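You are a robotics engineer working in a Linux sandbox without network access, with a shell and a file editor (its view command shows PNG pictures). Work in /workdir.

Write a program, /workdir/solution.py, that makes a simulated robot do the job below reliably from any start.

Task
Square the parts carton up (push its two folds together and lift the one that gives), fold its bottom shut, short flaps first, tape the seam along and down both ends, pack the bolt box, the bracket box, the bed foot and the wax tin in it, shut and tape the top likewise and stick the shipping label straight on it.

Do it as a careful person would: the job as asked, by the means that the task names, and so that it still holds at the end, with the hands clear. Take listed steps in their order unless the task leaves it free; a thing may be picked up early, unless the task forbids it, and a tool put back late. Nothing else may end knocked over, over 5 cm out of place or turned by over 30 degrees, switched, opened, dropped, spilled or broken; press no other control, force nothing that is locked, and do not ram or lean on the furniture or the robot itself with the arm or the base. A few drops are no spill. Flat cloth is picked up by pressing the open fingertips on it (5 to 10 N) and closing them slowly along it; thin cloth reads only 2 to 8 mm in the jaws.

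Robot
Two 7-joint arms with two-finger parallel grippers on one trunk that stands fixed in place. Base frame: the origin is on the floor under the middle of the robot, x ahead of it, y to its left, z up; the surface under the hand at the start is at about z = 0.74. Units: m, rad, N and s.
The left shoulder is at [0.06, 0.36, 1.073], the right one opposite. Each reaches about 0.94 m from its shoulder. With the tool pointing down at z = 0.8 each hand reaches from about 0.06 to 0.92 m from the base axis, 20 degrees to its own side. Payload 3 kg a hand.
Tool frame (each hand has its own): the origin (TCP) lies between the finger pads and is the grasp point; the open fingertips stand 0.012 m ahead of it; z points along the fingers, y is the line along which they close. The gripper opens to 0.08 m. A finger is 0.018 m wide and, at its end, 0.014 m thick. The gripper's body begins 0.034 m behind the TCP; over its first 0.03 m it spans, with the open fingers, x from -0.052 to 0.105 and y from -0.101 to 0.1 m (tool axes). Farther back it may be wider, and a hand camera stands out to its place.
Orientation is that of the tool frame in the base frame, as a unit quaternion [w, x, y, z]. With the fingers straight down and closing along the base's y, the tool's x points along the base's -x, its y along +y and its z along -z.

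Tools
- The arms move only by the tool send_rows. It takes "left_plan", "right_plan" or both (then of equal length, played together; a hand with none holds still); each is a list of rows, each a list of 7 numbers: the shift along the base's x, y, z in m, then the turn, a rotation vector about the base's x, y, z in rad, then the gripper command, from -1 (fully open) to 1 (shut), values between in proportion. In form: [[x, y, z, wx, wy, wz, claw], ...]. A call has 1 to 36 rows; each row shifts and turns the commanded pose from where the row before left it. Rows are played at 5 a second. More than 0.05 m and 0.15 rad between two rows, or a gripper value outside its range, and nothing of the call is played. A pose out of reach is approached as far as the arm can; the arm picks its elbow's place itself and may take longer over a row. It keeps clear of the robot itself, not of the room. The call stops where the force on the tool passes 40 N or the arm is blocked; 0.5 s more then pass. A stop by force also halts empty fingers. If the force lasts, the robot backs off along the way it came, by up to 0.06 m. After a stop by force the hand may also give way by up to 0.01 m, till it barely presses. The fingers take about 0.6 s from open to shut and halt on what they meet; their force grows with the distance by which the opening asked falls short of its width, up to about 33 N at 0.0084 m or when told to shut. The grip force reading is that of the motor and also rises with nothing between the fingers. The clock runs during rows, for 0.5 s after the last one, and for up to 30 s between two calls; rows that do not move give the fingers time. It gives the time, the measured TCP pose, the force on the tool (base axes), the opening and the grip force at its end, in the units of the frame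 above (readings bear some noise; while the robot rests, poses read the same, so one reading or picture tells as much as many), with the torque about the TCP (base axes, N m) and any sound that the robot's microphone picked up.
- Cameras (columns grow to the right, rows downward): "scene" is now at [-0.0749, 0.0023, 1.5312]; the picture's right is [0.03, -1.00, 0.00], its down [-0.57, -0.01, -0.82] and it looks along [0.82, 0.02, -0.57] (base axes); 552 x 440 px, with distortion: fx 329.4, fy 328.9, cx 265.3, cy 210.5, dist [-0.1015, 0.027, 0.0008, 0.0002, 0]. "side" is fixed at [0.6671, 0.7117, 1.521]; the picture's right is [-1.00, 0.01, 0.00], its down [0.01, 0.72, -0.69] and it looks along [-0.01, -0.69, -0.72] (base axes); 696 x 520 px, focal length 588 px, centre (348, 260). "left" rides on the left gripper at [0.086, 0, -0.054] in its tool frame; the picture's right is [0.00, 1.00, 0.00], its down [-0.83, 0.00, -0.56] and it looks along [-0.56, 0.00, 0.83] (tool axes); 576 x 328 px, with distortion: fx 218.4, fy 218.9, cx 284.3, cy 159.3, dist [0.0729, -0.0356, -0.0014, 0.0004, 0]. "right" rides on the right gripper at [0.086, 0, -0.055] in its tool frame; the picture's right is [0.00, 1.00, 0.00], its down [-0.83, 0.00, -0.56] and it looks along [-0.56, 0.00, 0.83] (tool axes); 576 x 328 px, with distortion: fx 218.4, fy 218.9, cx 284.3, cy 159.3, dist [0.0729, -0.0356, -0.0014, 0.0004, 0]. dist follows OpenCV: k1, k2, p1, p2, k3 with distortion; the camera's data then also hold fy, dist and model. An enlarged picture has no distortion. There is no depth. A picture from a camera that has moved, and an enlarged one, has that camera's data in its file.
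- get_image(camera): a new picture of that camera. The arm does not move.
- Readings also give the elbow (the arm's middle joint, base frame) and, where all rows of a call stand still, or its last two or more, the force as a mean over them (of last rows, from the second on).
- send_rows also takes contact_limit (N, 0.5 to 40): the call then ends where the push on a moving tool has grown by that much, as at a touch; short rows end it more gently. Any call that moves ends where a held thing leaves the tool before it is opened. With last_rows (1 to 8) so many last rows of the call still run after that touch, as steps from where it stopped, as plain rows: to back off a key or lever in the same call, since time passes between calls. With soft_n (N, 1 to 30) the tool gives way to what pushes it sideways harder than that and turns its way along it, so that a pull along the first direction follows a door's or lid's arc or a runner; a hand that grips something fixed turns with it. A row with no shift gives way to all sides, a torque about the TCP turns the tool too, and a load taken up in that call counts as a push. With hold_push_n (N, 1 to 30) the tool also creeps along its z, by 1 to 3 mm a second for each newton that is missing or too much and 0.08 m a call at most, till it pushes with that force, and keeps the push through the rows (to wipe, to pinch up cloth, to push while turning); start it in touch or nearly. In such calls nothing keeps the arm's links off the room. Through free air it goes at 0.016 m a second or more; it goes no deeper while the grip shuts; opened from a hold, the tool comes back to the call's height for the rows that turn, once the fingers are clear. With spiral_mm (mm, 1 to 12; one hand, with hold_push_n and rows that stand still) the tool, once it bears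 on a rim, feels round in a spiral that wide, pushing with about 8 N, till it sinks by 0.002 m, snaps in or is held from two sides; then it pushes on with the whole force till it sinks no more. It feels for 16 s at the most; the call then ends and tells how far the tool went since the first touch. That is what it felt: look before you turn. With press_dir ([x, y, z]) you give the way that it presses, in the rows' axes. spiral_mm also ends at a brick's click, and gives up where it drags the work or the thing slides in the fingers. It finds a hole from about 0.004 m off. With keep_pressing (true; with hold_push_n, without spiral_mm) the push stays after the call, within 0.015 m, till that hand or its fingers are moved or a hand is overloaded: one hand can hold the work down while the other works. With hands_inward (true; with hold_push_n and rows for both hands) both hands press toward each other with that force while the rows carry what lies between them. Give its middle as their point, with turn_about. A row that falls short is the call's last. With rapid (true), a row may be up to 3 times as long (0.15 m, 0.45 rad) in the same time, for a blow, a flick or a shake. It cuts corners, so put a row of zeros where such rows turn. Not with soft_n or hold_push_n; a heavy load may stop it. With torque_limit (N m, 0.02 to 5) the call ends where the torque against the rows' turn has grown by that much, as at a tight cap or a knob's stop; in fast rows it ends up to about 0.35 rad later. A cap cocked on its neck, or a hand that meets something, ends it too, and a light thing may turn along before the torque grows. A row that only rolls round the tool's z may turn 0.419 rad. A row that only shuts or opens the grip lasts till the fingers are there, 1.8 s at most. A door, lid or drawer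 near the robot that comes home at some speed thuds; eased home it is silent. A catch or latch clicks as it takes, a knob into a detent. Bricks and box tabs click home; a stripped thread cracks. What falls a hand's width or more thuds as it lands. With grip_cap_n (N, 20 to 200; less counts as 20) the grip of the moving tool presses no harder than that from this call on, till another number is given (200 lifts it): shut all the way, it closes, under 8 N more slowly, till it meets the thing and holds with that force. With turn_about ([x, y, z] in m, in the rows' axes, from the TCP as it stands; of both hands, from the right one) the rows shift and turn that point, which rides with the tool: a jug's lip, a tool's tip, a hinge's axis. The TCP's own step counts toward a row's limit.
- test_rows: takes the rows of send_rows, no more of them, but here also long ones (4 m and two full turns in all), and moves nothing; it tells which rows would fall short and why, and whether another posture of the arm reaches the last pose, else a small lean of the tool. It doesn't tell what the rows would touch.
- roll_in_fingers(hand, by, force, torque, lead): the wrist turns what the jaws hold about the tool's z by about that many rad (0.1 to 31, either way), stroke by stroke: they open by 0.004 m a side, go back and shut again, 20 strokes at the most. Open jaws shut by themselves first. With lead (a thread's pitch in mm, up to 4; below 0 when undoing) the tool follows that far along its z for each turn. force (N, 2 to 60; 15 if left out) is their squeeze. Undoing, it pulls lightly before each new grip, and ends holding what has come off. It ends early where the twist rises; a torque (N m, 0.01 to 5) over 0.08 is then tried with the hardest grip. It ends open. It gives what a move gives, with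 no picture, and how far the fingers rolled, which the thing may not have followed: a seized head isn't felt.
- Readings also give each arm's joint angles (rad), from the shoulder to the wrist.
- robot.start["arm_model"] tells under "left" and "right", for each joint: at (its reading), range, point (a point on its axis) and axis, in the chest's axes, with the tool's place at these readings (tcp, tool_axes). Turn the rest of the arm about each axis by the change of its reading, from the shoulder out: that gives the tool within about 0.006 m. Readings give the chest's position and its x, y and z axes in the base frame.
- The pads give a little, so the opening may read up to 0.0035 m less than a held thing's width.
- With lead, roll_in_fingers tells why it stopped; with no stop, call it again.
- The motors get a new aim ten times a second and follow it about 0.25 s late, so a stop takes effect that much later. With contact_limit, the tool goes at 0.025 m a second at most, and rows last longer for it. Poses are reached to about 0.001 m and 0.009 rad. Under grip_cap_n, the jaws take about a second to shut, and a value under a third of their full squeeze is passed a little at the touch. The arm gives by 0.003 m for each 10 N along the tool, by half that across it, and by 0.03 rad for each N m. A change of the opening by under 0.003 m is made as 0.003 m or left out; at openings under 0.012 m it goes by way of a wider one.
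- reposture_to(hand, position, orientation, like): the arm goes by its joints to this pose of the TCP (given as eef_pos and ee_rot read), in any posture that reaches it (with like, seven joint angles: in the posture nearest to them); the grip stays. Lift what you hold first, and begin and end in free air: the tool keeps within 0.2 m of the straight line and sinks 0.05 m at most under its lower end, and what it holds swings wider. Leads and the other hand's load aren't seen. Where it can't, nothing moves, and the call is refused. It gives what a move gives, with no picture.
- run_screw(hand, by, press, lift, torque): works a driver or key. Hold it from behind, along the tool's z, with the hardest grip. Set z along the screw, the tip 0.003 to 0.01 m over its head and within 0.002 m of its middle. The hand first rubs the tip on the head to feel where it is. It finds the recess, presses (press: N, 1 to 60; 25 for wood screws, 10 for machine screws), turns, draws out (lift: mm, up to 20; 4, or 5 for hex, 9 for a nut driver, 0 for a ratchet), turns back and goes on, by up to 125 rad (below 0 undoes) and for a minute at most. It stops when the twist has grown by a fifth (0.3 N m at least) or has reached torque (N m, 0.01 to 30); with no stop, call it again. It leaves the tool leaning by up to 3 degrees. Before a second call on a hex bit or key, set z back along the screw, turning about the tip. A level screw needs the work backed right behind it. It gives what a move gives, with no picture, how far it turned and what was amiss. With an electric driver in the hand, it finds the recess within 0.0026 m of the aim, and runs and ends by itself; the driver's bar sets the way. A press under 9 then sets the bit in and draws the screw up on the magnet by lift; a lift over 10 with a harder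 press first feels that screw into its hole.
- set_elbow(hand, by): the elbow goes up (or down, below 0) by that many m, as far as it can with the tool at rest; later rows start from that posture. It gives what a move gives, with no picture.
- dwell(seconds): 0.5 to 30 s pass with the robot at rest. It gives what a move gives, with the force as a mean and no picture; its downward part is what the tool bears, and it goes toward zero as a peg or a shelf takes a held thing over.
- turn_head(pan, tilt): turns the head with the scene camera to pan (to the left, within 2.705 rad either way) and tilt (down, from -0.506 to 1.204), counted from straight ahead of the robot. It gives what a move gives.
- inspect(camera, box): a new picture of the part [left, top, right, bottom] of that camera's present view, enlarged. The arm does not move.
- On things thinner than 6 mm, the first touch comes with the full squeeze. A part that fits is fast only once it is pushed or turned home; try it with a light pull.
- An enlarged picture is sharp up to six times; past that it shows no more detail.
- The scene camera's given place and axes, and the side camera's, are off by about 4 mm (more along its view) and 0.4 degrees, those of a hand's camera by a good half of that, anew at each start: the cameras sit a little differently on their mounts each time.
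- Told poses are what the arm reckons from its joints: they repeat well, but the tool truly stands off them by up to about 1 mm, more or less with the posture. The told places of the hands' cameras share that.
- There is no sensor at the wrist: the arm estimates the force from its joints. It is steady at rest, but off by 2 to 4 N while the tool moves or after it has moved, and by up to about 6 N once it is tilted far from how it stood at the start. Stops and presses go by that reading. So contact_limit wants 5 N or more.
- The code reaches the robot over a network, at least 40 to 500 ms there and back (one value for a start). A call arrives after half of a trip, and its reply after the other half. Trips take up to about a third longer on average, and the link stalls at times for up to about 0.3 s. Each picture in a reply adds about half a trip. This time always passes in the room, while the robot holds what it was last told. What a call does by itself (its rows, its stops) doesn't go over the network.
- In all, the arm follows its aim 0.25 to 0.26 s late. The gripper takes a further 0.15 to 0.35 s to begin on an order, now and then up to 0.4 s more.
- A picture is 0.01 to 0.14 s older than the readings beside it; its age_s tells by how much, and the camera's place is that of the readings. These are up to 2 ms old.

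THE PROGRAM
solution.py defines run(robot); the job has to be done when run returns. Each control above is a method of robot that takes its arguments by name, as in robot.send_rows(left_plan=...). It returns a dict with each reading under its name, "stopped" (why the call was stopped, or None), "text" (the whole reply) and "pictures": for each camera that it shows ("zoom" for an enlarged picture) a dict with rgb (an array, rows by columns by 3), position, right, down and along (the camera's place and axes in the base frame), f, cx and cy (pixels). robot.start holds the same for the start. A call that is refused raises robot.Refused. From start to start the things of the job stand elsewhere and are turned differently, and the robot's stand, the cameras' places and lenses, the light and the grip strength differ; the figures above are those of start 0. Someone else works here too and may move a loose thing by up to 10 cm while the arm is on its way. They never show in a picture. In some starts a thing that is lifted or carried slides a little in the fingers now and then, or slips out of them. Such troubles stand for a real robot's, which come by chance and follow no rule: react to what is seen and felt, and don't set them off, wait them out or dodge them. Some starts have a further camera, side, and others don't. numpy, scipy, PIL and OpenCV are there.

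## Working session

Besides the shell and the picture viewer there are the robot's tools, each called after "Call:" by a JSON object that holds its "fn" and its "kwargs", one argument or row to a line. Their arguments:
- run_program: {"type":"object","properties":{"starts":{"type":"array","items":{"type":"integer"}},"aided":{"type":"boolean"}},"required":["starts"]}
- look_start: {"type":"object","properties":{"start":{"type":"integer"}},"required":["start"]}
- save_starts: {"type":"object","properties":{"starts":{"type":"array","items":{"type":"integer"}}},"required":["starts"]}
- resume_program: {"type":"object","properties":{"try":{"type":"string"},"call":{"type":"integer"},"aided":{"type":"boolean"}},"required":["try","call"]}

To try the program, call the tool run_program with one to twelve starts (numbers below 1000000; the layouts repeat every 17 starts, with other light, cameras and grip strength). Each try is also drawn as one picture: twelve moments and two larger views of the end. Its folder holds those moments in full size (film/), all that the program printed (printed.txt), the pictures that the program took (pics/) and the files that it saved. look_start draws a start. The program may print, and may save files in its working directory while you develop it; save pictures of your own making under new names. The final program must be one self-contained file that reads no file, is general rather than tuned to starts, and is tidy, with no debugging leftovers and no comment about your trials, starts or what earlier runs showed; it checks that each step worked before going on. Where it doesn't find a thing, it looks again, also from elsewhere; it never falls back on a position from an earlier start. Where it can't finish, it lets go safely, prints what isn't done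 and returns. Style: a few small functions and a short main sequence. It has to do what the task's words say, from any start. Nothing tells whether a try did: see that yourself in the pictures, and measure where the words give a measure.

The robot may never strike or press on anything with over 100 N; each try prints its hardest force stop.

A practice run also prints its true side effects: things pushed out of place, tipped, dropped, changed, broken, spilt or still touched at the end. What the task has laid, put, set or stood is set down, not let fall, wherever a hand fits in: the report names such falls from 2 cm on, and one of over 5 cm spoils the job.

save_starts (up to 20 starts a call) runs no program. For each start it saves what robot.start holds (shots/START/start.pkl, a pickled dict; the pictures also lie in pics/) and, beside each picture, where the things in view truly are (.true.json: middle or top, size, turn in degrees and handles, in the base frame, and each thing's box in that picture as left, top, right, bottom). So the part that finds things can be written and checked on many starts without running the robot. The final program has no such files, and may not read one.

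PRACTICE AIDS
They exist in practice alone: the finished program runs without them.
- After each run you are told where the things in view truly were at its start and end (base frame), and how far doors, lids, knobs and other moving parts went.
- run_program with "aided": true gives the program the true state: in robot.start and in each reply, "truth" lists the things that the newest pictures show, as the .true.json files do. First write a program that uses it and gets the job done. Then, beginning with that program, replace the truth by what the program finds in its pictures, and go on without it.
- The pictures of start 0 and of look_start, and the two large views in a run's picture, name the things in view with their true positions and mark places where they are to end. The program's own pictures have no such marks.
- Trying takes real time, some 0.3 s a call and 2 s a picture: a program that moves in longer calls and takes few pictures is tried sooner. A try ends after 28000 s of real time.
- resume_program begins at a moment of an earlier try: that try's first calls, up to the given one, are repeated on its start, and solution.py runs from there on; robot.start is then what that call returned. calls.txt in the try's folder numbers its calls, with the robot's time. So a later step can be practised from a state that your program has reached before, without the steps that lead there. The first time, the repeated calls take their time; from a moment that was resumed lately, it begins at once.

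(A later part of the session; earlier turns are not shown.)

```bash
cd /workdir/dev; cat src/70_job.py src/90_dev.py; cat mk; cat t8.py; cat lg
```

```text
# ---------------------------------------------------------------- the job

FLAT, TUBE = Lying(0, 0), Lying(0, 0, opening=90)
# The angles of the long and the short flaps at each stage.
RAISED, SHORT_IN, FOLDED, TAPED = (0, 0), (0, 95), (40, 95), (90, 95)
HALF_OPENED, OPENED, OPENED_SHORT_IN = (SPREAD, 0), (SPREAD, -42), (SPREAD, 95)
VIEWPOINTS = (0.15, 0, -0.08), (0.02, 0.16, -0.05), (0.1, -0.07, -0.02), (-0.07, 0.05, 0)


class Job:
    """The robot and what it has seen."""

    def __init__(self, robot):
        self.rig = Rig(robot)
        self.scene = self.seen_at = self.carton = None
        self.loose = [GUN, FEEDER, *ITEMS]
        self.places = {}                 # where each loose thing was last seen
        self.contents_before = {}        # how the carton looked inside before each item was taken to it
        self.rim = UPSIDE_DOWN
        self.gun_rest = None

    def scenes(self):
        """The table from above and then, for as long as more are asked for, from elsewhere."""
        if self.seen_at is not self.rig.state:
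            self.rig.home()
            self.scene, self.seen_at = Scene(self.rig.pictures(BOTH)), self.rig.state
        yield self.scene
        for shift in VIEWPOINTS:
            self.rig.move(**{hand: shifted(HOME[hand], np.multiply(shift, (1, side, 1))) for hand, side in SIDE.items()})
            yield Scene(self.rig.pictures(BOTH))

    def see_carton(self, *stages):
        shapes = [stage if isinstance(stage, Lying) else Carton(0, 0, 0, self.rim, *stage) for stage in stages]
        for scene in self.scenes():
            self.carton = scene.carton(shapes)
            if self.carton:
                return self.carton
        raise Failed("cannot find the carton")

    def find(self, thing, scene):
        others = [(place, [corners(part) for part in parts]) for place, parts in self.obstacles(thing, (GUN, FEEDER))]
        return scene.thing(thing, [(self.carton, carton_solids(self.carton)), *others])

    def survey(self, needed):
        """Notes where the loose things stand, and keeps looking for those that are `needed`."""
        missing = list(self.loose)
        for scene in self.scenes():
            for thing in list(missing):
                if place := self.find(thing, scene):
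                    self.places[thing.name] = place
                    missing.remove(thing)
            names = [thing.name for thing in missing if thing in needed]
            if not names:
                return
        raise Failed(f"cannot find the {names[0]}")

    def confirm(self, hand, thing):
        """A close look from the hand that is about to take the thing."""
        place = self.places[thing.name]
        seen = Scene(self.rig.pictures([hand])).thing_near(thing, place)
        if not seen or not seen.near(place, 0.018, 15):
            raise Snag(f"the {thing.name} is no longer there")
        return seen

    def obstacles(self, but, among=None):
        return [(self.places[thing.name], thing.parts) for thing in among or self.loose
                if thing.name in self.places and thing is not but]

    def spot(self):
        """The work spot, out of the gun's way but no farther from the right shoulder."""
        aside = max(self.places[GUN.name].y + 0.245 - SPOT.y, 0)
        return replace(SPOT, x=SPOT.x - 0.5 * aside, y=SPOT.y + aside)

    def flat_spot(self):
        return Place(0.615, np.clip(self.places[GUN.name].y + 0.28, -0.055, 0.11), 90)


# Each step looks first. It returns True if it sees its work done, and otherwise does the next part of it.

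def lay_out(job):
    """Brings the flat carton to where both hands get at its folds."""
    flat = job.see_carton(FLAT).flat()
    job.survey([thing for thing in job.loose if thing.name not in job.places])
    if flat.near(job.flat_spot(), 0.02, 6):
        return True
    job.rig.travel(**{hand: on_flat(flat, side, 0.12, OPEN) for hand, side in SIDE.items()})
    seen = Scene(job.rig.pictures(BOTH)).carton([FLAT])
    if not seen or not seen.flat().near(flat, 0.02, 10):
        raise Snag("the carton is no longer there")
    slide_flat(job.rig, flat, job.flat_spot())


def move_item(job, item, grasp, way, clear):
    job.rig.travel(clear, **{grasp.hand: shifted(grasp.pick, 0.035 * Z - 0.03 * grasp.pick.R[:, 2], OPEN)})
    pick = carried(grasp.pick, job.places[item.name], job.confirm(grasp.hand, item))
    del job.places[item.name]
    carry(job.rig, item, grasp._replace(pick=pick), way, clear)


def fetch(job, item, carton, in_the_way, clear):
    """Moves an item that cannot be packed from where it stands."""
    place, obstacles = job.places[item.name], [*job.obstacles(but=item), in_the_way]
    points = np.array(list(product(np.arange(0.62, 0.87, 0.04), np.arange(-0.5, 0.51, 0.04), [TABLE])))
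    clearance = np.minimum(distances(points, [*obstacles, (carton, OPEN_CARTON)]), job.scene.inside_table(points) + 0.02)
    order = np.argsort(0.15 * np.linalg.norm(points - place.point(), axis=1) - np.minimum(clearance, 0.11))
    free_places = [Place(*points[k, :2]) for k in order if clearance[k] > 0.075]
    move_item(job, item, plan_fetching(item, place, carton, obstacles, free_places), [0.04 * Z], clear)


def gather(job):
    """While the carton is still flat, fetches the items that it would later bar the way to."""
    flat = job.see_carton(FLAT)
    job.survey(ITEMS)
    carton = Carton(**vars(job.spot()), long_flaps=SPREAD)
    for item in sorted(ITEMS, key=lambda item: -job.places[item.name].x):
        if plan_packing(item, job.places[item.name], carton, job.obstacles(but=item)).room < 0.005:
            return fetch(job, item, carton, (flat, FLAT_CARTON), 0.88)
    return True


def square(job):
    lying = job.see_carton(FLAT, TUBE)
    if lying.opening > 75:
        return True
    if not lying.flat().near(job.flat_spot(), 0.04, 12):
        lay_out(job)
    else:
        break_open(job.rig, lying.flat())
        square_up(job.rig, job.see_carton(FLAT).flat())


def stand(job):
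    carton = job.see_carton(FLAT, TUBE, RAISED)
    if isinstance(carton, Carton):
        return True
    if square(job):
        stand_up(job.rig, carton, job.spot())


def shut(job):
    carton = job.see_carton(RAISED, SHORT_IN, FOLDED, OPENED, OPENED_SHORT_IN)
    if carton.long_flaps > 20:
        return True
    if not carton.near(job.spot(), 0.015, 6):
        shift_by_flap(job.rig, carton, job.spot())
    elif carton.short_flaps < 55:
        fold_short_flaps(job.rig, carton)
    else:
        fold_long_flaps(job.rig, carton)


def tape(job):
    rig, carton = job.rig, job.see_carton(TAPED)
    if job.scene.tape_along(carton) < 1:
        carton = job.see_carton(FOLDED, TAPED)
    else:
        rig.travel(**{hand: facing_end(carton, side) for hand, side in SIDE.items()})
        if Scene(rig.pictures(BOTH)).tape_down_ends(carton):
            return True
    job.survey([GUN])
    reach_gun(rig, job.places[GUN.name])
    gun = job.confirm("right", GUN)
    job.gun_rest = job.gun_rest or gun
    hold = grip_gun(rig, gun)
    try:
        hold = lift_gun(rig, gun, hold)
        lay_tape(rig, carton, hold)
    except (Snag, rig.robot.Refused):
        rig.back_off(["left"])
        rig.travel(1.2, right=GUN_READY)
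        raise
    finally:
        if rig.holds("right"):
            put_gun_back(rig, job.gun_rest, hold)
            job.gun_rest = None


def turn(job):
    carton = job.see_carton(TAPED)
    if job.scene.tape_along(carton) < 0.5:
        job.rim = UPRIGHT
        return True
    turn_over(job.rig, carton, job.spot())


def spread(job):
    carton = job.see_carton(RAISED, HALF_OPENED, OPENED)
    if not carton.near(job.spot(), 0.015, 6):
        shift_by_flap(job.rig, carton, job.spot())
    elif carton.long_flaps > SPREAD + 20:
        spread_long_flaps(job.rig, carton)
    elif carton.short_flaps > -22:
        spread_short_flaps(job.rig, carton)
    else:
        return True


def pack(job, item):
    carton = job.see_carton(OPENED)
    contents = job.scene.contents(carton)
    changed = np.abs(contents - job.contents_before.get(item.name, contents)).max(axis=3) > 0.15
    if changed.mean() > 0.05 and not job.find(item, job.scene):
        job.loose.remove(item)
        return True
    if not carton.near(job.spot(), 0.04, 15):
        return shift_by_flap(job.rig, carton, job.spot())
    job.survey([item])
    grasp = plan_packing(item, job.places[item.name], carton, job.obstacles(but=item))
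    if grasp.room < 0.002:
        return fetch(job, item, carton, (carton, OPEN_CARTON), 0.97)
    job.contents_before[item.name] = contents
    move_item(job, item, grasp, way_into(carton, item), 0.97)


def label(job):
    carton = job.see_carton(TAPED)
    stuck = job.scene.thing_near(STUCK_LABEL, Place(*carton.point(0, LABEL_ACROSS)[:2], carton.yaw))
    if stuck and not stuck.near(carton, 0.08, 8):
        raise Failed("the label sits askew")
    if stuck:
        return True
    job.survey([FEEDER])
    reach_label(job.rig, job.places[FEEDER.name])
    take_label(job.rig, job.confirm("left", FEEDER))
    stick_label(job.rig, carton)


STEPS = [("lay the flat carton out", lay_out), ("bring the parts within reach", gather),
         ("square the carton up", square), ("stand it on end", stand),
         ("fold its bottom shut", shut), ("tape the bottom", tape),
         ("turn the carton over", turn), ("open its top", spread),
         *((f"pack the {item.name}", partial(pack, item=item)) for item in ITEMS),
         ("fold the top shut", shut), ("tape the top", tape), ("stick the label on", label)]


def complete(job, step):
    """Repeats the step till it sees its work done."""
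    trouble = "it does not come out right"
    for _ in range(10):
        try:
            if step(job):
                return
        except (Snag, job.rig.robot.Refused) as snag:
            trouble = snag
            job.rig.back_off()
    raise Failed(trouble)


def run(robot):
    job = Job(robot)
    for number, (_, step) in enumerate(STEPS):
        try:
            complete(job, step)
        except Failed as reason:
            with suppress(Snag, robot.Refused):
                job.rig.home()
            print(f"Stopped: {reason}. Not done:", "; ".join(name for name, _ in STEPS[number:]))
            return
    print("The carton is packed, taped and labelled.")


# ================================================================ development harness
import pickle, time, sys, os
np.set_printoptions(precision=3, suppress=True, linewidth=200)
_LOG = open('log.txt', 'w')
def log(*a): print(*a, file=_LOG, flush=True)
FIRST = 0; LAST = 99; EXTRA_CAMS = (); CALLS = [0]
_move = Rig.move
def _logged(self, *a, **k):
    try:
        _move(self, *a, **k)
    except Snag as e:
        f = sys._getframe(1)
        while f.f_code.co_name in ('both', 'travel', 'grip', 'press', '_press_logged', 'feel_end', '<lambda>'): f = f.f_back
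        log('!  STOP', f.f_code.co_name, f.f_lineno, 'call', CALLS[0], str(e)[:200]); raise
    finally:
        f = sys._getframe(1)
        while f.f_code.co_name in ('both', 'travel', 'grip', 'press', '_press_logged', 'feel_end', '<lambda>'): f = f.f_back
        o = '.%5.1f #%d %s%s' % (self.state['t'], CALLS[0], f.f_code.co_name[:12], '' if sys._getframe(1) is f else '/' + sys._getframe(1).f_code.co_name[:2])
        show = False
        for h in SIDE:
            if h in k:
                F = np.array(self.state[h + '_wrist_force']); e = (self.pose(h).p - self.aim[h].p) * 1e3
                r = Rotation.from_matrix(self.pose(h).R @ self.aim[h].R.T).magnitude()
                if np.abs(F).max() > 5 or np.abs(e).max() > 2.5 or r > 0.04 or sys._getframe(1).f_code.co_name == 'grip':
                    show = True
                    o += ' %s F%d,%d,%d e%.0f,%.0f,%.0f g%.1f' % (h[0], *F.round(), *e, self.gap(h) * 1e3) + (' r%.2f' % r if r > 0.04 else '')
        snd = [l for l in self.state['text'].split('\n') if 'sound' in l or 'short' in l]
        if show or snd: log(('!' if snd else '') + o, *[x[:100] for x in snd])
Rig.move = _logged
_N = [0]; TRUTH = {}; SEEN = {}
def _pictures(self, cameras):
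    T = {}; P = {}
    for c in (*cameras, *(EXTRA_CAMS if len(cameras) > 1 else ())):
        r = self.robot.get_image(camera=c); t = r.get('truth') or []
        for x in (t.get('things', []) if isinstance(t, dict) else t): T[x['name']] = x
        P[c] = r['pictures'][c]
    _N[0] += 1; TRUTH.clear(); TRUTH.update(T); tag = sys._getframe(1).f_code.co_name
    pickle.dump((P, T, {h: (*self.pose(h)[:2], self.gap(h)) for h in SIDE}, STEP[0]), open('L%02d_%s.pkl' % (_N[0], STEP[0]), 'wb'))
    o = ''
    for k, x in T.items():
        if 'centre' in x and 'tilt' in x and not k.startswith('parts carton'):
            v = np.r_[x['centre'], x['yaw'], x['tilt']]
            if k in SEEN and (np.abs(v - SEEN[k])[:3].max() > 0.004 or abs(v[4] - SEEN[k][4]) > 5): o += ' | %s %.3f,%.3f,%.3f y%.0f t%.0f' % (k, *v)
            SEEN[k] = v
    if 'parts carton' in T: o = fmt(true_any(T)) + o
    log('%5.1f #%d L%02d %s %s' % (self.state['t'], CALLS[0], _N[0], STEP[0] + ('' if tag == 'scenes' else '*'), o))
    return [P[c] for c in cameras]
Rig.pictures = _pictures
def true_any(T):
    f = T['parts carton']; c = np.array(f['centre'])
    a = next((v['now'] if ('left' in k or 'right' in k) else 180 - v['now'] for k, v in T.items() if k.endswith('wall') and 'now' in v), None)
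    if not 60 < f['tilt'] < 120:
        p = Place(*c[:2], f['yaw']).facing(90); a = 0 if a is None else a
        return Lying(*p.point(-0.075 * cos(a))[:2], p.yaw, a)
    a = 88 if a is None else a
    n = spin(Z, f['yaw']) @ Y
    n = n * np.sign(n @ (np.mean([v.get('centre', v.get('top')) for k, v in T.items() if k.startswith('parts carton ') and 'front' not in k] or [c], 0) - c))
    down = c[2] > 0.83; u = np.cross(n, Z) * (1 if down else -1)
    m = c + HALF_W * (n * sin(a) + u * cos(a)); w = 'bottom' if down else 'top'
    def mean(*names):
        v = [T['parts carton %s %s flap' % (k, w)]['now'] for k in names if 'parts carton %s %s flap' % (k, w) in T]
        return float(np.mean(v)) if v else 90.
    return Carton(m[0], m[1], f['yaw'], UPSIDE_DOWN if down else UPRIGHT, mean('front', 'back'), mean('left', 'right'), a - 90).facing(-45)
def fmt(p): return ' '.join('%s%.3f' % (k[:1], v) if k in ('x', 'y') else '%s%.0f' % (k[:2], v) if k != 'rim' else 'UP' if v < 0.88 else 'DN' for k, v in vars(p).items())
_see=Job.see_carton
def _see_logged(self, *stages):
    f = _see(self, *stages); o = '   saw ' + fmt(f).replace(' sk0', '')
    if 'parts carton' in TRUTH:
        c = true_any(TRUTH); e = 1e3 * (f.x - c.x), 1e3 * (f.y - c.y), wrap(f.yaw - c.yaw, 180)
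        o = ('!' if np.hypot(*e[:2]) > 6 or abs(e[2]) > 3 or type(f) != type(c) else ' ') + '  saw %s e%.0f,%.0f,%.1f' % (fmt(f).split(' ', 3)[3].replace(' sk0', ''), *e)
    log(o); return f
Job.see_carton = _see_logged
def _err(thing, p):
    x = TRUTH.get(thing.name)
    if not x or not p: return None
    return 1e3 * (p.x - x['centre'][0]), 1e3 * (p.y - x['centre'][1]), wrap(p.yaw - x['yaw'], 360 if thing is GUN else 180) * (len(thing.headings) > 1)
_find = Job.find
def _find_logged(self, thing, scene):
    p = _find(self, thing, scene); e = _err(thing, p)
    if e and (np.hypot(*e[:2]) > 12 or abs(e[2]) > 8): log('!  found', thing.name, 'e%.0f,%.0f,%.0f' % e)
    return p
Job.find = _find_logged
_near = Scene.thing_near
def _near_logged(self, thing, place):
    p = _near(self, thing, place); e = _err(FEEDER if thing is STUCK_LABEL else thing, p)
    log('   near', thing.name, p and 'moved %.0f,%.0f,%.0f' % (1e3 * (p.x - place.x), 1e3 * (p.y - place.y), p.yaw - place.yaw), 'e%.1f,%.1f,%.1f' % e if e else ''); return p
Scene.thing_near = _near_logged
for _name, _st in (('tape_along', [(a, 0) for a in np.linspace(-0.09, 0.09, 10)]), ('tape_down_ends', [(sd * 0.1136, d) for sd in (1, -1) for d in (0.015, 0.025, 0.04, 0.055)])):
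    def _w(self, c, f=getattr(Scene, _name), st=_st, n=_name):
        log('  ', n, *['%d' % (100 * self.yellowing(c, *a)) for a in st]); return f(self, c)
    setattr(Scene, _name, _w)
_pack = pack
def pack(job, item):
    if item.name in job.contents_before:
        next(job.scenes()); c = job.scene.contents(job.scene.carton([Carton(0, 0, 0, job.rim, *OPENED)]))
        log('   changed', (np.abs(c - job.contents_before[item.name]).max(axis=3) > 0.15).mean(axis=(1, 2)).round(2))
    return _pack(job, item)
STEPS = [(n, partial(pack, item=st.keywords['item']) if isinstance(st, partial) else st) for n, st in STEPS]
_see_hold = see_hold
def true_hold(rig):
    x = TRUTH.get(GUN.name)
    if not x: return ''
    P = rig.pose('right'); fr = P.R @ tool(90, -67).T; c, h = [1e3 * fr.T @ (np.array(v) - P.p) for v in (x['centre'], x['handles'][0])]
    return 'true al%.1f y%.1f sag%.1f' % (11 - (c[2] + h[2]) / 2, c[1], -np.degrees(np.arctan2(h[1] - c[1], h[2] - c[2])))
def see_hold(rig, start, **k):
    h = _see_hold(rig, start, **k); log('   hold al%.1f ac%.1f up%.1f sag%.1f' % (1e3 * h.along, 1e3 * h.across, 1e3 * h.up, h.sag), true_hold(rig), 'gap %.1f' % (1e3 * rig.gap('right'))); return h
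_lay = lay_tape
def lay_tape(rig, carton, hold):
    _lay(rig, carton, hold)
    with suppress(Snag): see_hold(rig, hold, along=0.003, sag=2)
_press = Rig.press
def _press_logged(self, hand, pose, give, *a):
    d = _press(self, hand, pose, give, *a)
    if a: log('   felt wall %.1f' % (1e3 * d - 11))
    return d
Rig.press = _press_logged
_stick = stick_label
def stick_label(rig, carton):
    rig.pictures(['left']); _stick(rig, carton)
def project(P, pts):
    d = np.asarray(pts, float) - P['position']
    z = d @ P['along']; x = d @ P['right'] / z; y = d @ P['down'] / z
    if P.get('dist') is not None:
        k1, k2, p1, p2, k3 = P['dist']; r2 = x * x + y * y; s = 1 + k1 * r2 + k2 * r2 * r2 + k3 * r2 ** 3
        x, y = x * s + 2 * p1 * x * y + p2 * (r2 + 2 * x * x), y * s + p1 * (r2 + 2 * y * y) + 2 * p2 * x * y
    return np.stack([P['cx'] + P['f'] * x, P['cy'] + P.get('fy', P['f']) * y], -1)
STEP = ['']
_complete = complete
def complete(job, step):
    STEP[0] = getattr(step, '__name__', None) or 'pack' + step.keywords['item'].name[:3].strip()
    def logged(job):
        try: return step(job)
        except (Snag, job.rig.robot.Refused) as e: log('!  SNAG', type(e).__name__, str(e)[:200]); raise
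    _complete(job, logged)
_move_item = move_item
def move_item(job, item, g, *a):
    lean = [np.degrees(np.arcsin(p.R[2, 0])) for p in (g.pick, g.put)]
    log('   grasp %s %s y%d>%d d%d>%d roll%d r%d to %s' % (item.name, g.hand[0], wrist_yaw(g.hand, g.pick.R), wrist_yaw(g.hand, g.put.R), *np.round(lean), np.degrees(np.arcsin(g.pick.R[2, 1])), 1e3 * g.room, g.put.p))
    _move_item(job, item, g, *a)
class Counted:
    def __init__(s, robot): s._r = robot; s.start = robot.start; s.Refused = robot.Refused
    def __getattr__(s, name):
        def call(**k):
            CALLS[0] += 1; return getattr(s._r, name)(**k)
        return call
def prepare(job): pass
def finish(job): pass
def run(robot):
    robot = Counted(robot)
    if 'left_eef_pos' not in robot.start: robot.start = robot.dwell(seconds=0.5)
    job = Job(robot); rig = job.rig
    for h in SIDE:
        rig.aim[h] = rig.aim[h]._replace(gap=SHUT if rig.state[h + '_grasp_force'] > 10 else min(rig.gap(h), OPEN))
    try:
        prepare(job)
        for _, step in STEPS[FIRST:LAST]: complete(job, step)
        finish(job); log('DONE t=%.0f' % rig.state['t'])
    except Exception as e:
        import traceback; tb = traceback.extract_tb(e.__traceback__)
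        log('! EXC', repr(e)[:200], [(f.name, f.lineno) for f in tb][1:])
#!/bin/bash
cd /workdir/dev; cat src/[1-8]*.py src/90_dev.py "$@" > ../solution.py; python3 -m py_compile ../solution.py
FIRST = LAST = 0
def gun_truth(rig, cams=BOTH):
    rig.pictures(cams); x = TRUTH.get(GUN.name); log('   GUN', x)
def finish(job):
    rig = job.rig; job.see_carton(FOLDED); job.survey([GUN]); reach_gun(rig, job.places[GUN.name]); gun = job.confirm('right', GUN)
    hold = lift_gun(rig, gun, grip_gun(rig, gun))
    rig.grip('right', OPEN); rig.wait(2); rig.home(); gun_truth(rig)
#!/bin/bash
# lg [n last runs] [grep -v pattern]
date +%T; for d in $(ls -d /workdir/runs/*/|tail -${1:-1}); do echo "== $(basename $d)"; cat $d/log.txt | sed 's/  */ /g; s/\[ /[/g; s/ \]/]/g' | grep -v -E "${2:-^\.}" | cut -c1-220; done
```

```bash
cd /workdir/runs; for s in 22 30 32; do echo == $s; grep -n -E "hold|STOP|SNAG|sound|lift_gun|EXC" 052_start$s/log.txt | cut -c1-200 | head -24; done; grep -l -i "slip" 052_*/*.txt 04*_*/*.txt | head -20; ls 052_start22
```

```text
== 22
42:   hold al0.4 ac2.3 up-5.7 sag0.0 true al-1.6 y0.1 sag-0.0 gap 22.0
43:!  STOP lift_gun 817 call 64 stopped in row 5 (right hand): the held thing left the tool; the commanded pose is now the measured one
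45:!  SNAG Snag stopped in row 5 (right hand): the held thing left the tool; the commanded pose is now the measured one
58:! EXC Failed('cannot find the red tape gun') [('complete', 1491), ('complete', 1337), ('logged', 1489), ('tape', 1256), ('survey', 1151)]
== 30
12:!  SNAG Snag the bolt box is no longer there
55:   hold al0.1 ac-1.8 up1.9 sag0.0 true al-1.0 y-0.6 sag-0.0 gap 22.1
56:!  STOP lift_gun 817 call 84 stopped in row 1 (right hand): the held thing left the tool; the commanded pose is now the measured one
58:!  SNAG Snag stopped in row 1 (right hand): the held thing left the tool; the commanded pose is now the measured one
69:   hold al1.2 ac-2.1 up0.9 sag0.0 true al-0.4 y0.6 sag-0.1 gap 21.8
70:.239.2 #103 lift_gun r F1,-2,-6 e-1,1,0 g21.8
72:   hold al1.1 ac-2.1 up0.9 sag0.1 true al-0.1 y0.6 sag-0.4 gap 21.8
76:!  STOP lay_tape 860 call 112 stopped in row 4 (right hand): the held thing left the tool; the commanded pose is now the measured one
79:!  SNAG Snag stopped in row 4 (right hand): the held thing left the tool; the commanded pose is now the measured one
88:!  SNAG Refused it found no way there; nothing moved
95:!  SNAG Refused it found no way there; nothing moved
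102:!  SNAG Refused it found no way there; nothing moved
109:!  SNAG Refused it found no way there; nothing moved
116:!  SNAG Refused it found no way there; nothing moved
124:!  SNAG Refused it found no way there; nothing moved
131:!  SNAG Refused it found no way there; nothing moved
138:!  SNAG Refused it found no way there; nothing moved
141:! EXC Failed(Refused('it found no way there; nothing moved')) [('complete', 1491), ('complete', 1342)]
== 32
40:   hold al-0.2 ac-0.1 up-2.8 sag0.0 true al-2.1 y0.0 sag0.0 gap 22.0
43:!  STOP tape 1266 call 68 stopped in row 5 (right hand): the held thing left the tool; the commanded pose is now the measured one
44:!  SNAG Snag stopped in row 5 (right hand): the held thing left the tool; the commanded pose is now the measured one
55:! EXC Failed('cannot find the red tape gun') [('complete', 1491), ('complete', 1337), ('logged', 1489), ('tape', 1256), ('survey', 1151)]
L01_lay_out.pkl
L02_lay_out.pkl
L03_lay_out.pkl
L04_square.pkl
L05_square.pkl
L06_stand.pkl
L07_shut.pkl
L08_shut.pkl
L09_tape.pkl
L10_tape.pkl
L11_tape.pkl
L12_tape.pkl
L13_tape.pkl
L14_tape.pkl
L15_tape.pkl
calls.txt
film
film.png
log.txt
pics
printed.txt
solution.py
```

```bash
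cd /workdir/dev; cat mock.py; cat /tmp/w/m8.py; cat /tmp/w/m20.py; cat /tmp/w/z2.py
```

```text
import numpy as np, sys, os
sys.path.insert(0,'/workdir/dev'); os.chdir('/tmp/w')
import kin, links, swivel, warnings; warnings.simplefilter('ignore')
from scipy.spatial.transform import Rotation as Rot
class Mock:
    class Refused(Exception): pass
    def __init__(s,quiet=False):
        s.arm=kin.load(0); s.t=0; s.q={}; s.c={}; s.g={'left':.08,'right':.08}; s.worst=0; s.quiet=quiet; s.card=0.0035; s.gun=False; s.boxes=[]; s.margin=0.015; s.margin2=0.04; s.near=(9,)
        for h,y in(('left',0.26),('right',-0.18)):
            s.c[h]=(np.array([0.58,y,1.21]),np.diag([-1.,1,-1])); s.q[h],_=s.arm[h].ik(*s.c[h],np.array([0,0,0,2.1,0,1,0.]))
        s.start=s.read()
    def read(s):
        d={'t':s.t,'stopped':None,'text':''}
        for h in s.q:
            p,R=s.c[h]; x,y,z,w=Rot.from_matrix(R).as_quat()
            d.update({h+'_eef_pos':list(p),h+'_ee_rot':[w,x,y,z],h+'_finger_gap':max(s.g[h],s.card),h+'_joint angles':list(s.q[h]),h+'_wrist_force':[0,0,0],h+'_grasp_force':0,h+'_elbow':list(s.arm[h].fk(s.q[h])[2][3])})
        return d
    def parts(s):
        o={h:links.spheres(s.q[h],sd,-sd) for h,sd in(('left',1),('right',-1))}
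        if s.gun:
            p,R=s.c['right']; fr=R@s.gunR.T; r=p-fr@[0.0325,0,0.178]
            o['right']+=[(r+fr@[0.0325,0,z],0.016,'handle') for z in np.arange(0.16,0.29,0.015)]+[(r+fr@[0.0595+0.026*np.cos(b),0,0.107+0.026*np.sin(b)],0.03,'roll') for b in np.arange(0,6.2,0.78)]
        return o
    def send_rows(s,**k):
        f=sys._getframe(1)
        while f.f_code.co_name in('move','_logged','both','travel','grip','press','<lambda>'): f=f.f_back
        hs=[h for h in s.q if h+'_plan' in k]; n=len(k[hs[0]+'_plan']); st={h:[0,9,0,0] for h in hs}; j4={h:9 for h in hs}; near=(9,); near2=(9,)
        for i in range(n):
            for h in hs:
                r=k[h+'_plan'][i]
                assert np.linalg.norm(r[:3])<=0.05 and np.linalg.norm(r[3:6])<=0.15 and -1<=r[6]<=1
                p,R=s.c[h]; s.c[h]=(p+r[:3],Rot.from_rotvec(r[3:6]).as_matrix()@R); s.g[h]=(1-r[6])*0.04
                q,e=s.arm[h].ik(*s.c[h],s.q[h]); t=st[h]; t[3]=max(t[3],abs(q-s.q[h]).max()); s.q[h]=q; t[0]=max(t[0],e); j4[h]=min(j4[h],q[3])
                if s.arm[h].slack(q).min()<t[1]: t[1]=s.arm[h].slack(q).min(); t[2]=s.arm[h].slack(q).argmin()+1
            o=s.parts(); near2=min(near2,links.gap(o['left'],o['right']))
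            for h in hs:
                for name,c,Rb,half in s.boxes:
                    for p,r,w in o[h]:
                        near=min(near,(np.linalg.norm(np.maximum(abs((p-c)@Rb)-half,0))-r,h+' '+w,name))
        for h in hs:
            if not s.quiet and j4[h]<0.9: print('  %s:%d %s j4 %.2f'%(f.f_code.co_name,f.f_lineno,h,j4[h]))
            t=st[h]; s.worst=max(s.worst,t[0])
            if not s.quiet and (t[0]>0.001 or t[1]<0.05 or t[3]>0.45): print('  %s:%d %s err %.3f slack %.2f j%d jump %.2f'%(f.f_code.co_name,f.f_lineno,h,*t),s.q[h].round(1))
        s.near=min(s.near,near)
        if not s.quiet and near[0]<s.margin: print('  %s:%d near %.3f %s-%s'%(f.f_code.co_name,f.f_lineno,*near))
        if not s.quiet and near2[0]<s.margin2: print('  %s:%d arms %.3f %s-%s'%(f.f_code.co_name,f.f_lineno,*near2))
        s.t+=n*0.2+0.75; return s.read()
    def set_elbow(s,hand,by):
        arm=s.arm[hand]; q=s.q[hand].copy(); goal=arm.fk(q)[2][3][2]+by; out=1 if hand=='left' else -1; first=True
        for _ in range(200):
            p,R,P,X=arm.fk(q); J=np.vstack([np.cross(X,p-P).T,X.T]); n=np.linalg.svd(J)[2][-1]
            dE=np.cross(X[:3],P[3]-P[:3]).T@n[:3]
            if dE[2]*by<0: n=-n
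            if (P[3][2]-goal)*by>=0: break
            q2=q+0.02*n
            if arm.slack(q2).min()<0.035: break
            q,_=arm.ik(*s.c[hand],q2)
        s.q[hand]=q; s.t+=1.5; return s.read()
    def dwell(s,seconds): s.t+=seconds; return s.read()
    def reposture_to(s,hand,position,orientation,like):
        w,x,y,z=orientation; s.c[hand]=(np.array(position),Rot.from_quat([x,y,z,w]).as_matrix())
        s.q[hand],e=s.arm[hand].ik(*s.c[hand],np.array(like,float)); s.t+=4
        if not s.quiet: print('  repost',hand,'%.3f'%e)
        return s.read()
def load():
    ns={}; src=''.join(open('/workdir/dev/src/'+f).read() for f in sorted(os.listdir('/workdir/dev/src')) if f[0] in '12345678')
    exec(compile(src,'sol','exec'),ns)
    def press(self,hand,pose,give,d=np.array([0,0,-1.])): k=give if d[2] else 0.011; self.move(speed=0.008,**{hand:ns["shifted"](pose,k*d)}); return k
    ns['Rig'].press=press; Mock.gunR=ns['tool'](90,-67)
    return ns
import sys; sys.path.insert(0,'/workdir/dev')
import mock,layouts,time; globals().update(mock.load())
np.set_printoptions(precision=2,suppress=True,linewidth=200)
def carton_boxes(c):
    R=spin(Z,c.yaw); o=[]
    for s in(1,-1):
        o.append(('wall',c.point(0,s*HALF_W,0.792),R,np.array([HALF_L,.002,.052]))); o.append(('end',c.point(s*HALF_L,0,0.792),R,np.array([.002,HALF_W,.052])))
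        Rl=R@spin(X,s*c.long_flaps); o.append(('long',c.point(0,s*HALF_W,c.rim)+Rl[:,2]*FLAP/2,Rl,np.array([HALF_L,.002,FLAP/2])))
        Rs=R@spin(Y,-s*c.short_flaps); o.append(('short',c.point(s*HALF_L,0,c.rim)+Rs[:,2]*FLAP/2,Rs,np.array([.002,HALF_W,FLAP/2])))
    return o
def world(n):
    T=layouts.things(n); T.setdefault('red tape gun',dict(centre=[0.764,-0.371 if n==11 else -0.271],yaw=10))
    return {t.name:(Place(*T[t.name]['centre'][:2],T[t.name]['yaw']),t.parts) for t in (BOLT_BOX,BRACKET_BOX,BED_FOOT,WAX_TIN,GUN,FEEDER)}
def boxes(W): return [(k,pl.point(q.along,q.across,TABLE+q.height/2),spin(Z,pl.yaw),np.array([q.length,q.width,q.height])/2) for k,(pl,ps) in W.items() for q in ps]+[('table',np.array([0.85,0,0.7]),np.eye(3),np.array([.31,.7,.04]))]
def show(g):
    lean=np.degrees(np.arcsin(g.pick.R[2,0])); l2=np.degrees(np.arcsin(g.put.R[2,0])); roll=np.degrees(np.arcsin(g.pick.R[2,1]))
    return '%s y%d>%d d%d>%d%s r%d x%.2f'%(g.hand[0],wrist_yaw(g.hand,g.pick.R),wrist_yaw(g.hand,g.put.R),round(lean),round(l2),' roll%d'%roll if abs(roll)>1 else '',1e3*g.room,(g.pick.p[0]+HAND[:,:3]@g.pick.R[0]+HAND[:,3]).max())
def sim(it,g,B,clear):
    m=mock.Mock(); rig=Rig(m); m.card=it.parts[0].width; m.margin=0.0; m.margin2=0.02; m.boxes=B
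    rig.travel(clear,**{g.hand:shifted(g.pick,0.04*Z,OPEN)}); carry(rig,it,g,clear); m.quiet=True; rig.home([g.hand])
if __name__=='__main__':
  for n in map(int,sys.argv[1:]):
    W=world(n); c=Carton(0.675,max(0.04,W[GUN.name][0].y+0.245),-45,UPRIGHT,-65,-42); o='%2d'%n
    flat=(Place(0.615,np.clip(W[GUN.name][0].y+0.28,-0.055,0.11),90),[Part(0.37,0.254,0.0125)])
    for it in (BOLT_BOX,BRACKET_BOX,BED_FOOT,WAX_TIN):
        p=W.pop(it.name)[0]; obs=list(W.values())
        if plan_packing(it,p,c,obs).room<0.005:
            free=[Place(x,y) for x in np.arange(0.62,0.83,0.04) for y in np.arange(-0.5,0.51,0.04) if distances(np.array([[x,y,TABLE]]),obs+[flat,(c,OPEN_CARTON)])[0]>0.085]
            t=time.time(); f=plan_fetching(it,p,c,obs+[flat],free); sim(it,f,boxes(W),0.88)
            R=f.put.R@f.pick.R.T; q=f.put.p-R@(f.pick.p-p.point()); p=Place(q[0],q[1],p.yaw+np.degrees(np.arctan2(R[1,0],R[0,0])))
            o+=' FETCH '+show(f)+str(q[:2])+'%.0fs'%(time.time()-t)
        W[it.name]=(p,it.parts)
    for it in (BOLT_BOX,BRACKET_BOX,BED_FOOT,WAX_TIN):
        p=W.pop(it.name)[0]; obs=list(W.values())
        g=plan_packing(it,p,c,obs); o+=' | '+show(g); sim(it,g,carton_boxes(c)+boxes(W),0.96)
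    print(o)
import sys; sys.argv=['x']; sys.path.insert(0,'/tmp/w')
from m8 import *
G=on_gun(Place(0,0)); load=(np.vstack([corners(p) for p in GUN.parts])+TABLE*Z-G.p)@G.R
def low(start,goal,n,clear=0.045):
    rv=Rotation.from_matrix(goal.R@start.R.T).as_rotvec(); o=[]
    for s in np.linspace(0,1,n+1)[1:]:
        P=Pose(start.p+(goal.p-start.p)*s,Rotation.from_rotvec(rv*s).as_matrix()@start.R)
        z=min((P.p+load@P.R.T)[:,2].min(),(hand_points(P)[:,2]-HAND[:,3]).min(),min(p[2] for p in forearm_points('right',P))-0.06)
        o.append(shifted(P,(TABLE+clear-z)*Z))
    return o
for gy,sp in ((-0.271,Place(0.66,0.04,-45)),(-0.171,Place(0.643,0.074,-45)),(-0.371,Place(0.66,0.04,-45))):
  for rim in UPSIDE_DOWN,UPRIGHT:
    print('=====',gy,rim); m=mock.Mock(); m.margin2=0.02; m.margin=0.02; rig=Rig(m); gun=Place(0.764,gy,10); c=Carton(sp.x,sp.y,-47,rim,90,95)
    m.card=0.022; reach_gun(rig,gun); rig.move(right=on_gun(gun,up=0.045)); m.gun=True
    m.boxes=boxes({'carton':(c,[Part(0.227,0.157,rim-TABLE+0.055)])})
    ready=roller_at(Place(0.76,-0.24,-25),Hold(),0,0.797,15)
    wall=roller_at(c,Hold(),0.1136+0.04,rim-0.058,-50)
    for k,P in enumerate(low(rig.aim['right'],ready,6)+[wall]):
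        if k==6: rig.lower_elbow('right',rim+0.2)
        rig.move(right=P,speed=0.025,turn=0.1); fr=P.R@m.gunR.T
        if gy==-0.271 or k>4: print(k,'tcp',P.p,'roller',P.p-fr@[0.0325,0,0.178],'q',m.q['right'].round(1),'elb %.2f'%rig.state['right_elbow'][2],'slack %.2f'%m.arm['right'].slack(m.q['right']).min())
import sys; sys.path.insert(0,'/workdir/dev'); import vd,glob; globals().update(vd.load())
def getPT(a):
    r,l=a.split(':')[:2]; return pickle.load(open(sorted(glob.glob(f'/workdir/runs/{r}/L{int(l):02d}_*.pkl'))[0],'rb'))[:2]
if sys.argv[0].endswith('z2.py'):
    tiles=[]; cols=int(sys.argv[1])
    for a in sys.argv[2:]:
        r,l,c,xy=a.split(':'); P,T=getPT(a); p=Picture(P[{'l':'left','r':'right'}[c]]); x,y,z=map(float,xy.split(','))
        g=np.linspace(0.2,-0.2,400); pts=np.stack(np.broadcast_arrays(x+g[:,None],y+g[None],z),-1)
        im=np.uint8(np.clip(np.exp(p.sample(np.dstack(p.channels[::-1]),pts))-8,0,255)).copy()
        for k in range(0,400,50): cv2.line(im,(k,0),(k,6),(255,255,0)); cv2.line(im,(0,k),(6,k),(255,255,0))
        cv2.putText(im,a[4:22],(3,20),0,0.45,(0,255,255)); tiles.append(im)
    tiles+=[np.zeros_like(tiles[0])]*(-len(tiles)%cols)
    cv2.imwrite('/tmp/m.png',np.vstack([np.hstack(tiles[i:i+cols]) for i in range(0,len(tiles),cols)]))
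```

```bash
cd /workdir/runs; sed -n '58,68p' 052_start22/calls.txt | cut -c1-200; echo; sed -n '78,114p' 052_start30/calls.txt | cut -c1-150; echo; sed -n '60,70p' 052_start32/calls.txt | cut -c1-150; grep -h -E "left the tool" */log.txt | cut -c1-120; cat /workdir/dev/vd.py /workdir/dev/pv.py
```

```text
58 128.3 s get_image
59 130.3 s send_rows
60 132.3 s send_rows
61 133.8 s dwell
62 133.9 s get_image
63 135.1 s send_rows
64 136.5 s send_rows
65 137.9 s send_rows
66 139.5 s send_rows
67 145.8 s send_rows
68 147.2 s send_rows

78 184.4 s get_image
79 186.8 s send_rows
80 189.1 s send_rows
81 191.0 s dwell
82 191.4 s get_image
83 192.9 s send_rows
84 193.8 s send_rows
85 195.5 s send_rows
86 197.4 s send_rows
87 204.7 s send_rows
88 206.3 s send_rows
89 208.3 s send_rows
90 210.4 s send_rows
91 212.3 s send_rows
92 216.8 s send_rows
93 221.2 s reposture_to
94 221.6 s get_image
95 222.2 s get_image
96 228.3 s reposture_to
97 229.9 s send_rows
98 230.3 s get_image
99 232.7 s send_rows
100 235.2 s send_rows
101 237.1 s dwell
102 237.5 s get_image
103 239.2 s send_rows
104 244.5 s send_rows
105 246.4 s dwell
106 246.8 s get_image
107 250.8 s reposture_to
108 252.2 s send_rows
109 254.1 s send_rows
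110 255.4 s send_rows
111 256.5 s send_rows
112 258.6 s send_rows
113 260.3 s send_rows
114 262.2 s send_rows

60 127.3 s dwell
61 127.4 s get_image
62 128.6 s send_rows
63 133.4 s send_rows
64 134.9 s dwell
65 135.0 s get_image
66 136.4 s send_rows
67 138.0 s send_rows
68 139.2 s send_rows
69 140.6 s send_rows
70 142.1 s send_rows
!  STOP carry 701 call 241 stopped in row 7 (right hand): the held thing left the tool; the commanded pose is now the me
!  SNAG Snag stopped in row 7 (right hand): the held thing left the tool; the commanded pose is now the measured one
!  STOP lift_gun 817 call 64 stopped in row 5 (right hand): the held thing left the tool; the commanded pose is now the 
!  SNAG Snag stopped in row 5 (right hand): the held thing left the tool; the commanded pose is now the measured one
!  STOP lift_gun 817 call 84 stopped in row 1 (right hand): the held thing left the tool; the commanded pose is now the 
!  SNAG Snag stopped in row 1 (right hand): the held thing left the tool; the commanded pose is now the measured one
!  STOP lay_tape 860 call 112 stopped in row 4 (right hand): the held thing left the tool; the commanded pose is now the
!  SNAG Snag stopped in row 4 (right hand): the held thing left the tool; the commanded pose is now the measured one
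!  STOP carry 1033 call 208 stopped in row 11 (left hand): the held thing left the tool; the commanded pose is now the m
!  SNAG Snag stopped in row 11 (left hand): the held thing left the tool; the commanded pose is now the measured one
!  STOP tape 1266 call 68 stopped in row 5 (right hand): the held thing left the tool; the commanded pose is now the mea
!  SNAG Snag stopped in row 5 (right hand): the held thing left the tool; the commanded pose is now the measured one
!  STOP finish 1526 call 2 stopped in row 6 (right hand): the held thing left the tool; the commanded pose is now the me
! EXC Snag('stopped in row 6 (right hand): the held thing left the tool; the commanded pose is now the measured one') [(
import sys,pickle,glob,cv2,numpy as np,os,re
sys.path.insert(0,'/workdir/dev'); import layouts
def load(extra=True):
    ns={'__name__':'sol'}; os.chdir('/tmp/w')
    src=''.join(open('/workdir/dev/src/'+f).read() for f in sorted(os.listdir('/workdir/dev/src')) if f.endswith('.py'))
    exec(compile(src,'sol','exec'),ns); return ns
def shots(ns=range(200)):
    for n in ns:
        if os.path.exists(f'/workdir/shots/{n}/start.pkl'):
            s=pickle.load(open(f'/workdir/shots/{n}/start.pkl','rb')); yield 's%d'%n,s['pictures'],layouts.things(n),'start'
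def looks(pat):
    for f in sorted(glob.glob(f'/workdir/runs/{pat}.pkl')):
        d=pickle.load(open(f,'rb')); m=re.search(r'(\d+_start\d+)/L(\d+)',f); yield '%s:%d'%(m[1],int(m[2])),d[0],d[1],d[3] if len(d)>3 else '?'
import sys,pickle,cv2,numpy as np,glob
# pv.py cols  run:Lnn:cam ...
cols=int(sys.argv[1]); T=[]
for a in sys.argv[2:]:
    r,l,cams=a.split(':'); f=sorted(glob.glob(f'/workdir/runs/{r}/L{int(l):02d}_*.pkl'))[0]; P=pickle.load(open(f,'rb'))[0]
    for c in cams:
        im=cv2.resize(P[{'l':'left','r':'right','s':'scene'}[c]]['rgb'][:,:,::-1],(576,328)).copy(); cv2.putText(im,a[:-len(cams)]+c,(3,12),0,0.45,(0,255,255)); T.append(im)
T+=[np.zeros_like(T[0])]*(-len(T)%cols)
cv2.imwrite('/tmp/m.png',np.vstack([np.hstack(T[i:i+cols]) for i in range(0,len(T),cols)]))
```

```bash
cd /workdir/runs; sed -n '42,48p' 052_start22/log.txt | cut -c1-170; sed -n '55,64p;76,84p' 052_start30/log.txt | cut -c1-170;  sed -n '40,48p' 052_start32/log.txt | cut -c1-170; cat 054*/log.txt | cut -c1-200; cat /workdir/dev/t9.py; cd /workdir/dev; python3 pv.py 2 052_start22:11:r 052_start32:12:r 053_start17:5:r 052_start30:19:r
```

```text
   hold al0.4 ac2.3 up-5.7 sag0.0 true al-1.6 y0.1 sag-0.0 gap 22.0
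!  STOP lift_gun 817 call 64 stopped in row 5 (right hand): the held thing left the tool; the commanded pose is now the measured one
.137.9 #65 back_off/gr l F0,-1,0 e-0,-1,-2 g80.0
!  SNAG Snag stopped in row 5 (right hand): the held thing left the tool; the commanded pose is now the measured one
.147.2 #68 back_off/gr l F-1,0,-1 e-0,-1,-3 g80.0
.150.6 #70 back_off/gr r F-1,0,0 e-1,0,-0 g20.0
160.4 #75 L11 tape x0.651 y0.058 ya-51 DN lo48 sh93 sk-3
   hold al0.1 ac-1.8 up1.9 sag0.0 true al-1.0 y-0.6 sag-0.0 gap 22.1
!  STOP lift_gun 817 call 84 stopped in row 1 (right hand): the held thing left the tool; the commanded pose is now the measured one
.195.5 #85 back_off/gr l F0,-1,-1 e0,-0,-2 g80.0
!  SNAG Snag stopped in row 1 (right hand): the held thing left the tool; the commanded pose is now the measured one
.206.3 #88 back_off/gr l F0,-1,0 e0,-0,-1 g80.0
.210.4 #90 back_off/gr r F-2,-1,-2 e1,-0,-0 g19.8
221.2 #95 L15 tape x0.660 y0.050 ya-48 DN lo49 sh94 sk-2
   saw DN lo90 sh95 e-3,3,0.0
   tape_along -4 -2 -4 -1 -32 -13 1 -1 0 -3
   saw DN lo52 sh103 e-3,3,-1.1
!  STOP lay_tape 860 call 112 stopped in row 4 (right hand): the held thing left the tool; the commanded pose is now the measured one
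.260.3 #113 back_off/gr l F0,0,9 e2,-1,15 g79.7
.262.2 #114 back_off l F0,0,-2 e1,-1,11 g80.0
!  SNAG Snag stopped in row 4 (right hand): the held thing left the tool; the commanded pose is now the measured one
.266.8 #116 back_off/gr l F1,-1,0 e1,-1,11 g80.0
.268.7 #117 back_off l F1,-1,-2 e1,-0,11 g80.0
.270.8 #118 back_off/gr r F-3,-2,-1 e0,1,-0 g19.8
.277.2 #120 home/tr l F0,1,-1 e2,-0,10 g80.0
285.2 #124 L19 tape x0.660 y0.050 ya-49 DN lo52 sh94 sk-3
   hold al-0.2 ac-0.1 up-2.8 sag0.0 true al-2.1 y0.0 sag0.0 gap 22.0
134.9 #65 L11 tape* x0.658 y0.042 ya-49 DN lo47 sh93 sk-2 | red tape gun 0.771,-0.242,1.033 y-11 t94
.136.4 #66 back_off/gr l F2,1,0 e0,1,-1 g80.0
!  STOP tape 1266 call 68 stopped in row 5 (right hand): the held thing left the tool; the commanded pose is now the measured one
!  SNAG Snag stopped in row 5 (right hand): the held thing left the tool; the commanded pose is now the measured one
.140.6 #69 back_off/gr l F0,1,-2 e1,1,-2 g80.0
.143.9 #71 back_off/gr r F-1,0,1 e0,0,-0 g20.1
153.4 #76 L12 tape x0.658 y0.042 ya-49 DN lo47 sh93 sk-2
   saw DN lo90 sh95 e-2,2,-0.1
256.5 #1 L01 * x0.660 y0.049 ya-48 DN lo90 sh95 sk-3
start true al0.1 y0.7 sag-0.1 gap 21.8 grip 28.2 [-3.7, -1.3, -5.2] [-0.15, -0.02, 0.09]
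!  STOP finish 1526 call 2 stopped in row 6 (right hand): the held thing left the tool; the commanded pose is now the measured one
! EXC Snag('stopped in row 6 (right hand): the held thing left the tool; the commanded pose is now the measured one') [('finish', 1526), ('_logged', 1367), ('move', 194)]
FIRST = LAST = 0
def finish(job):
    rig = job.rig; c = Carton(0.657, 0.053, -48.5, UPSIDE_DOWN); hold = Hold()
    goal = roller_at(c, hold, 0.1136 + 0.045, c.rim + 0.03, -45)
    def show(tag):
        rig.pictures(['right']); log(tag, true_hold(rig), 'gap %.1f' % (1e3 * rig.gap('right')), 'grip', rig.state['right_grasp_force'], rig.state['right_wrist_force'], rig.state['right_wrist_torque'])
    show('start')
    for speed, turn in (0.01, 0.03), (0.025, 0.07), (0.048, 0.14), (0.048, 0.14):
        rig.move(right=goal, speed=speed, turn=turn); show('there %s' % speed)
        rig.move(right=GUN_READY, speed=speed, turn=turn); show('back')
```

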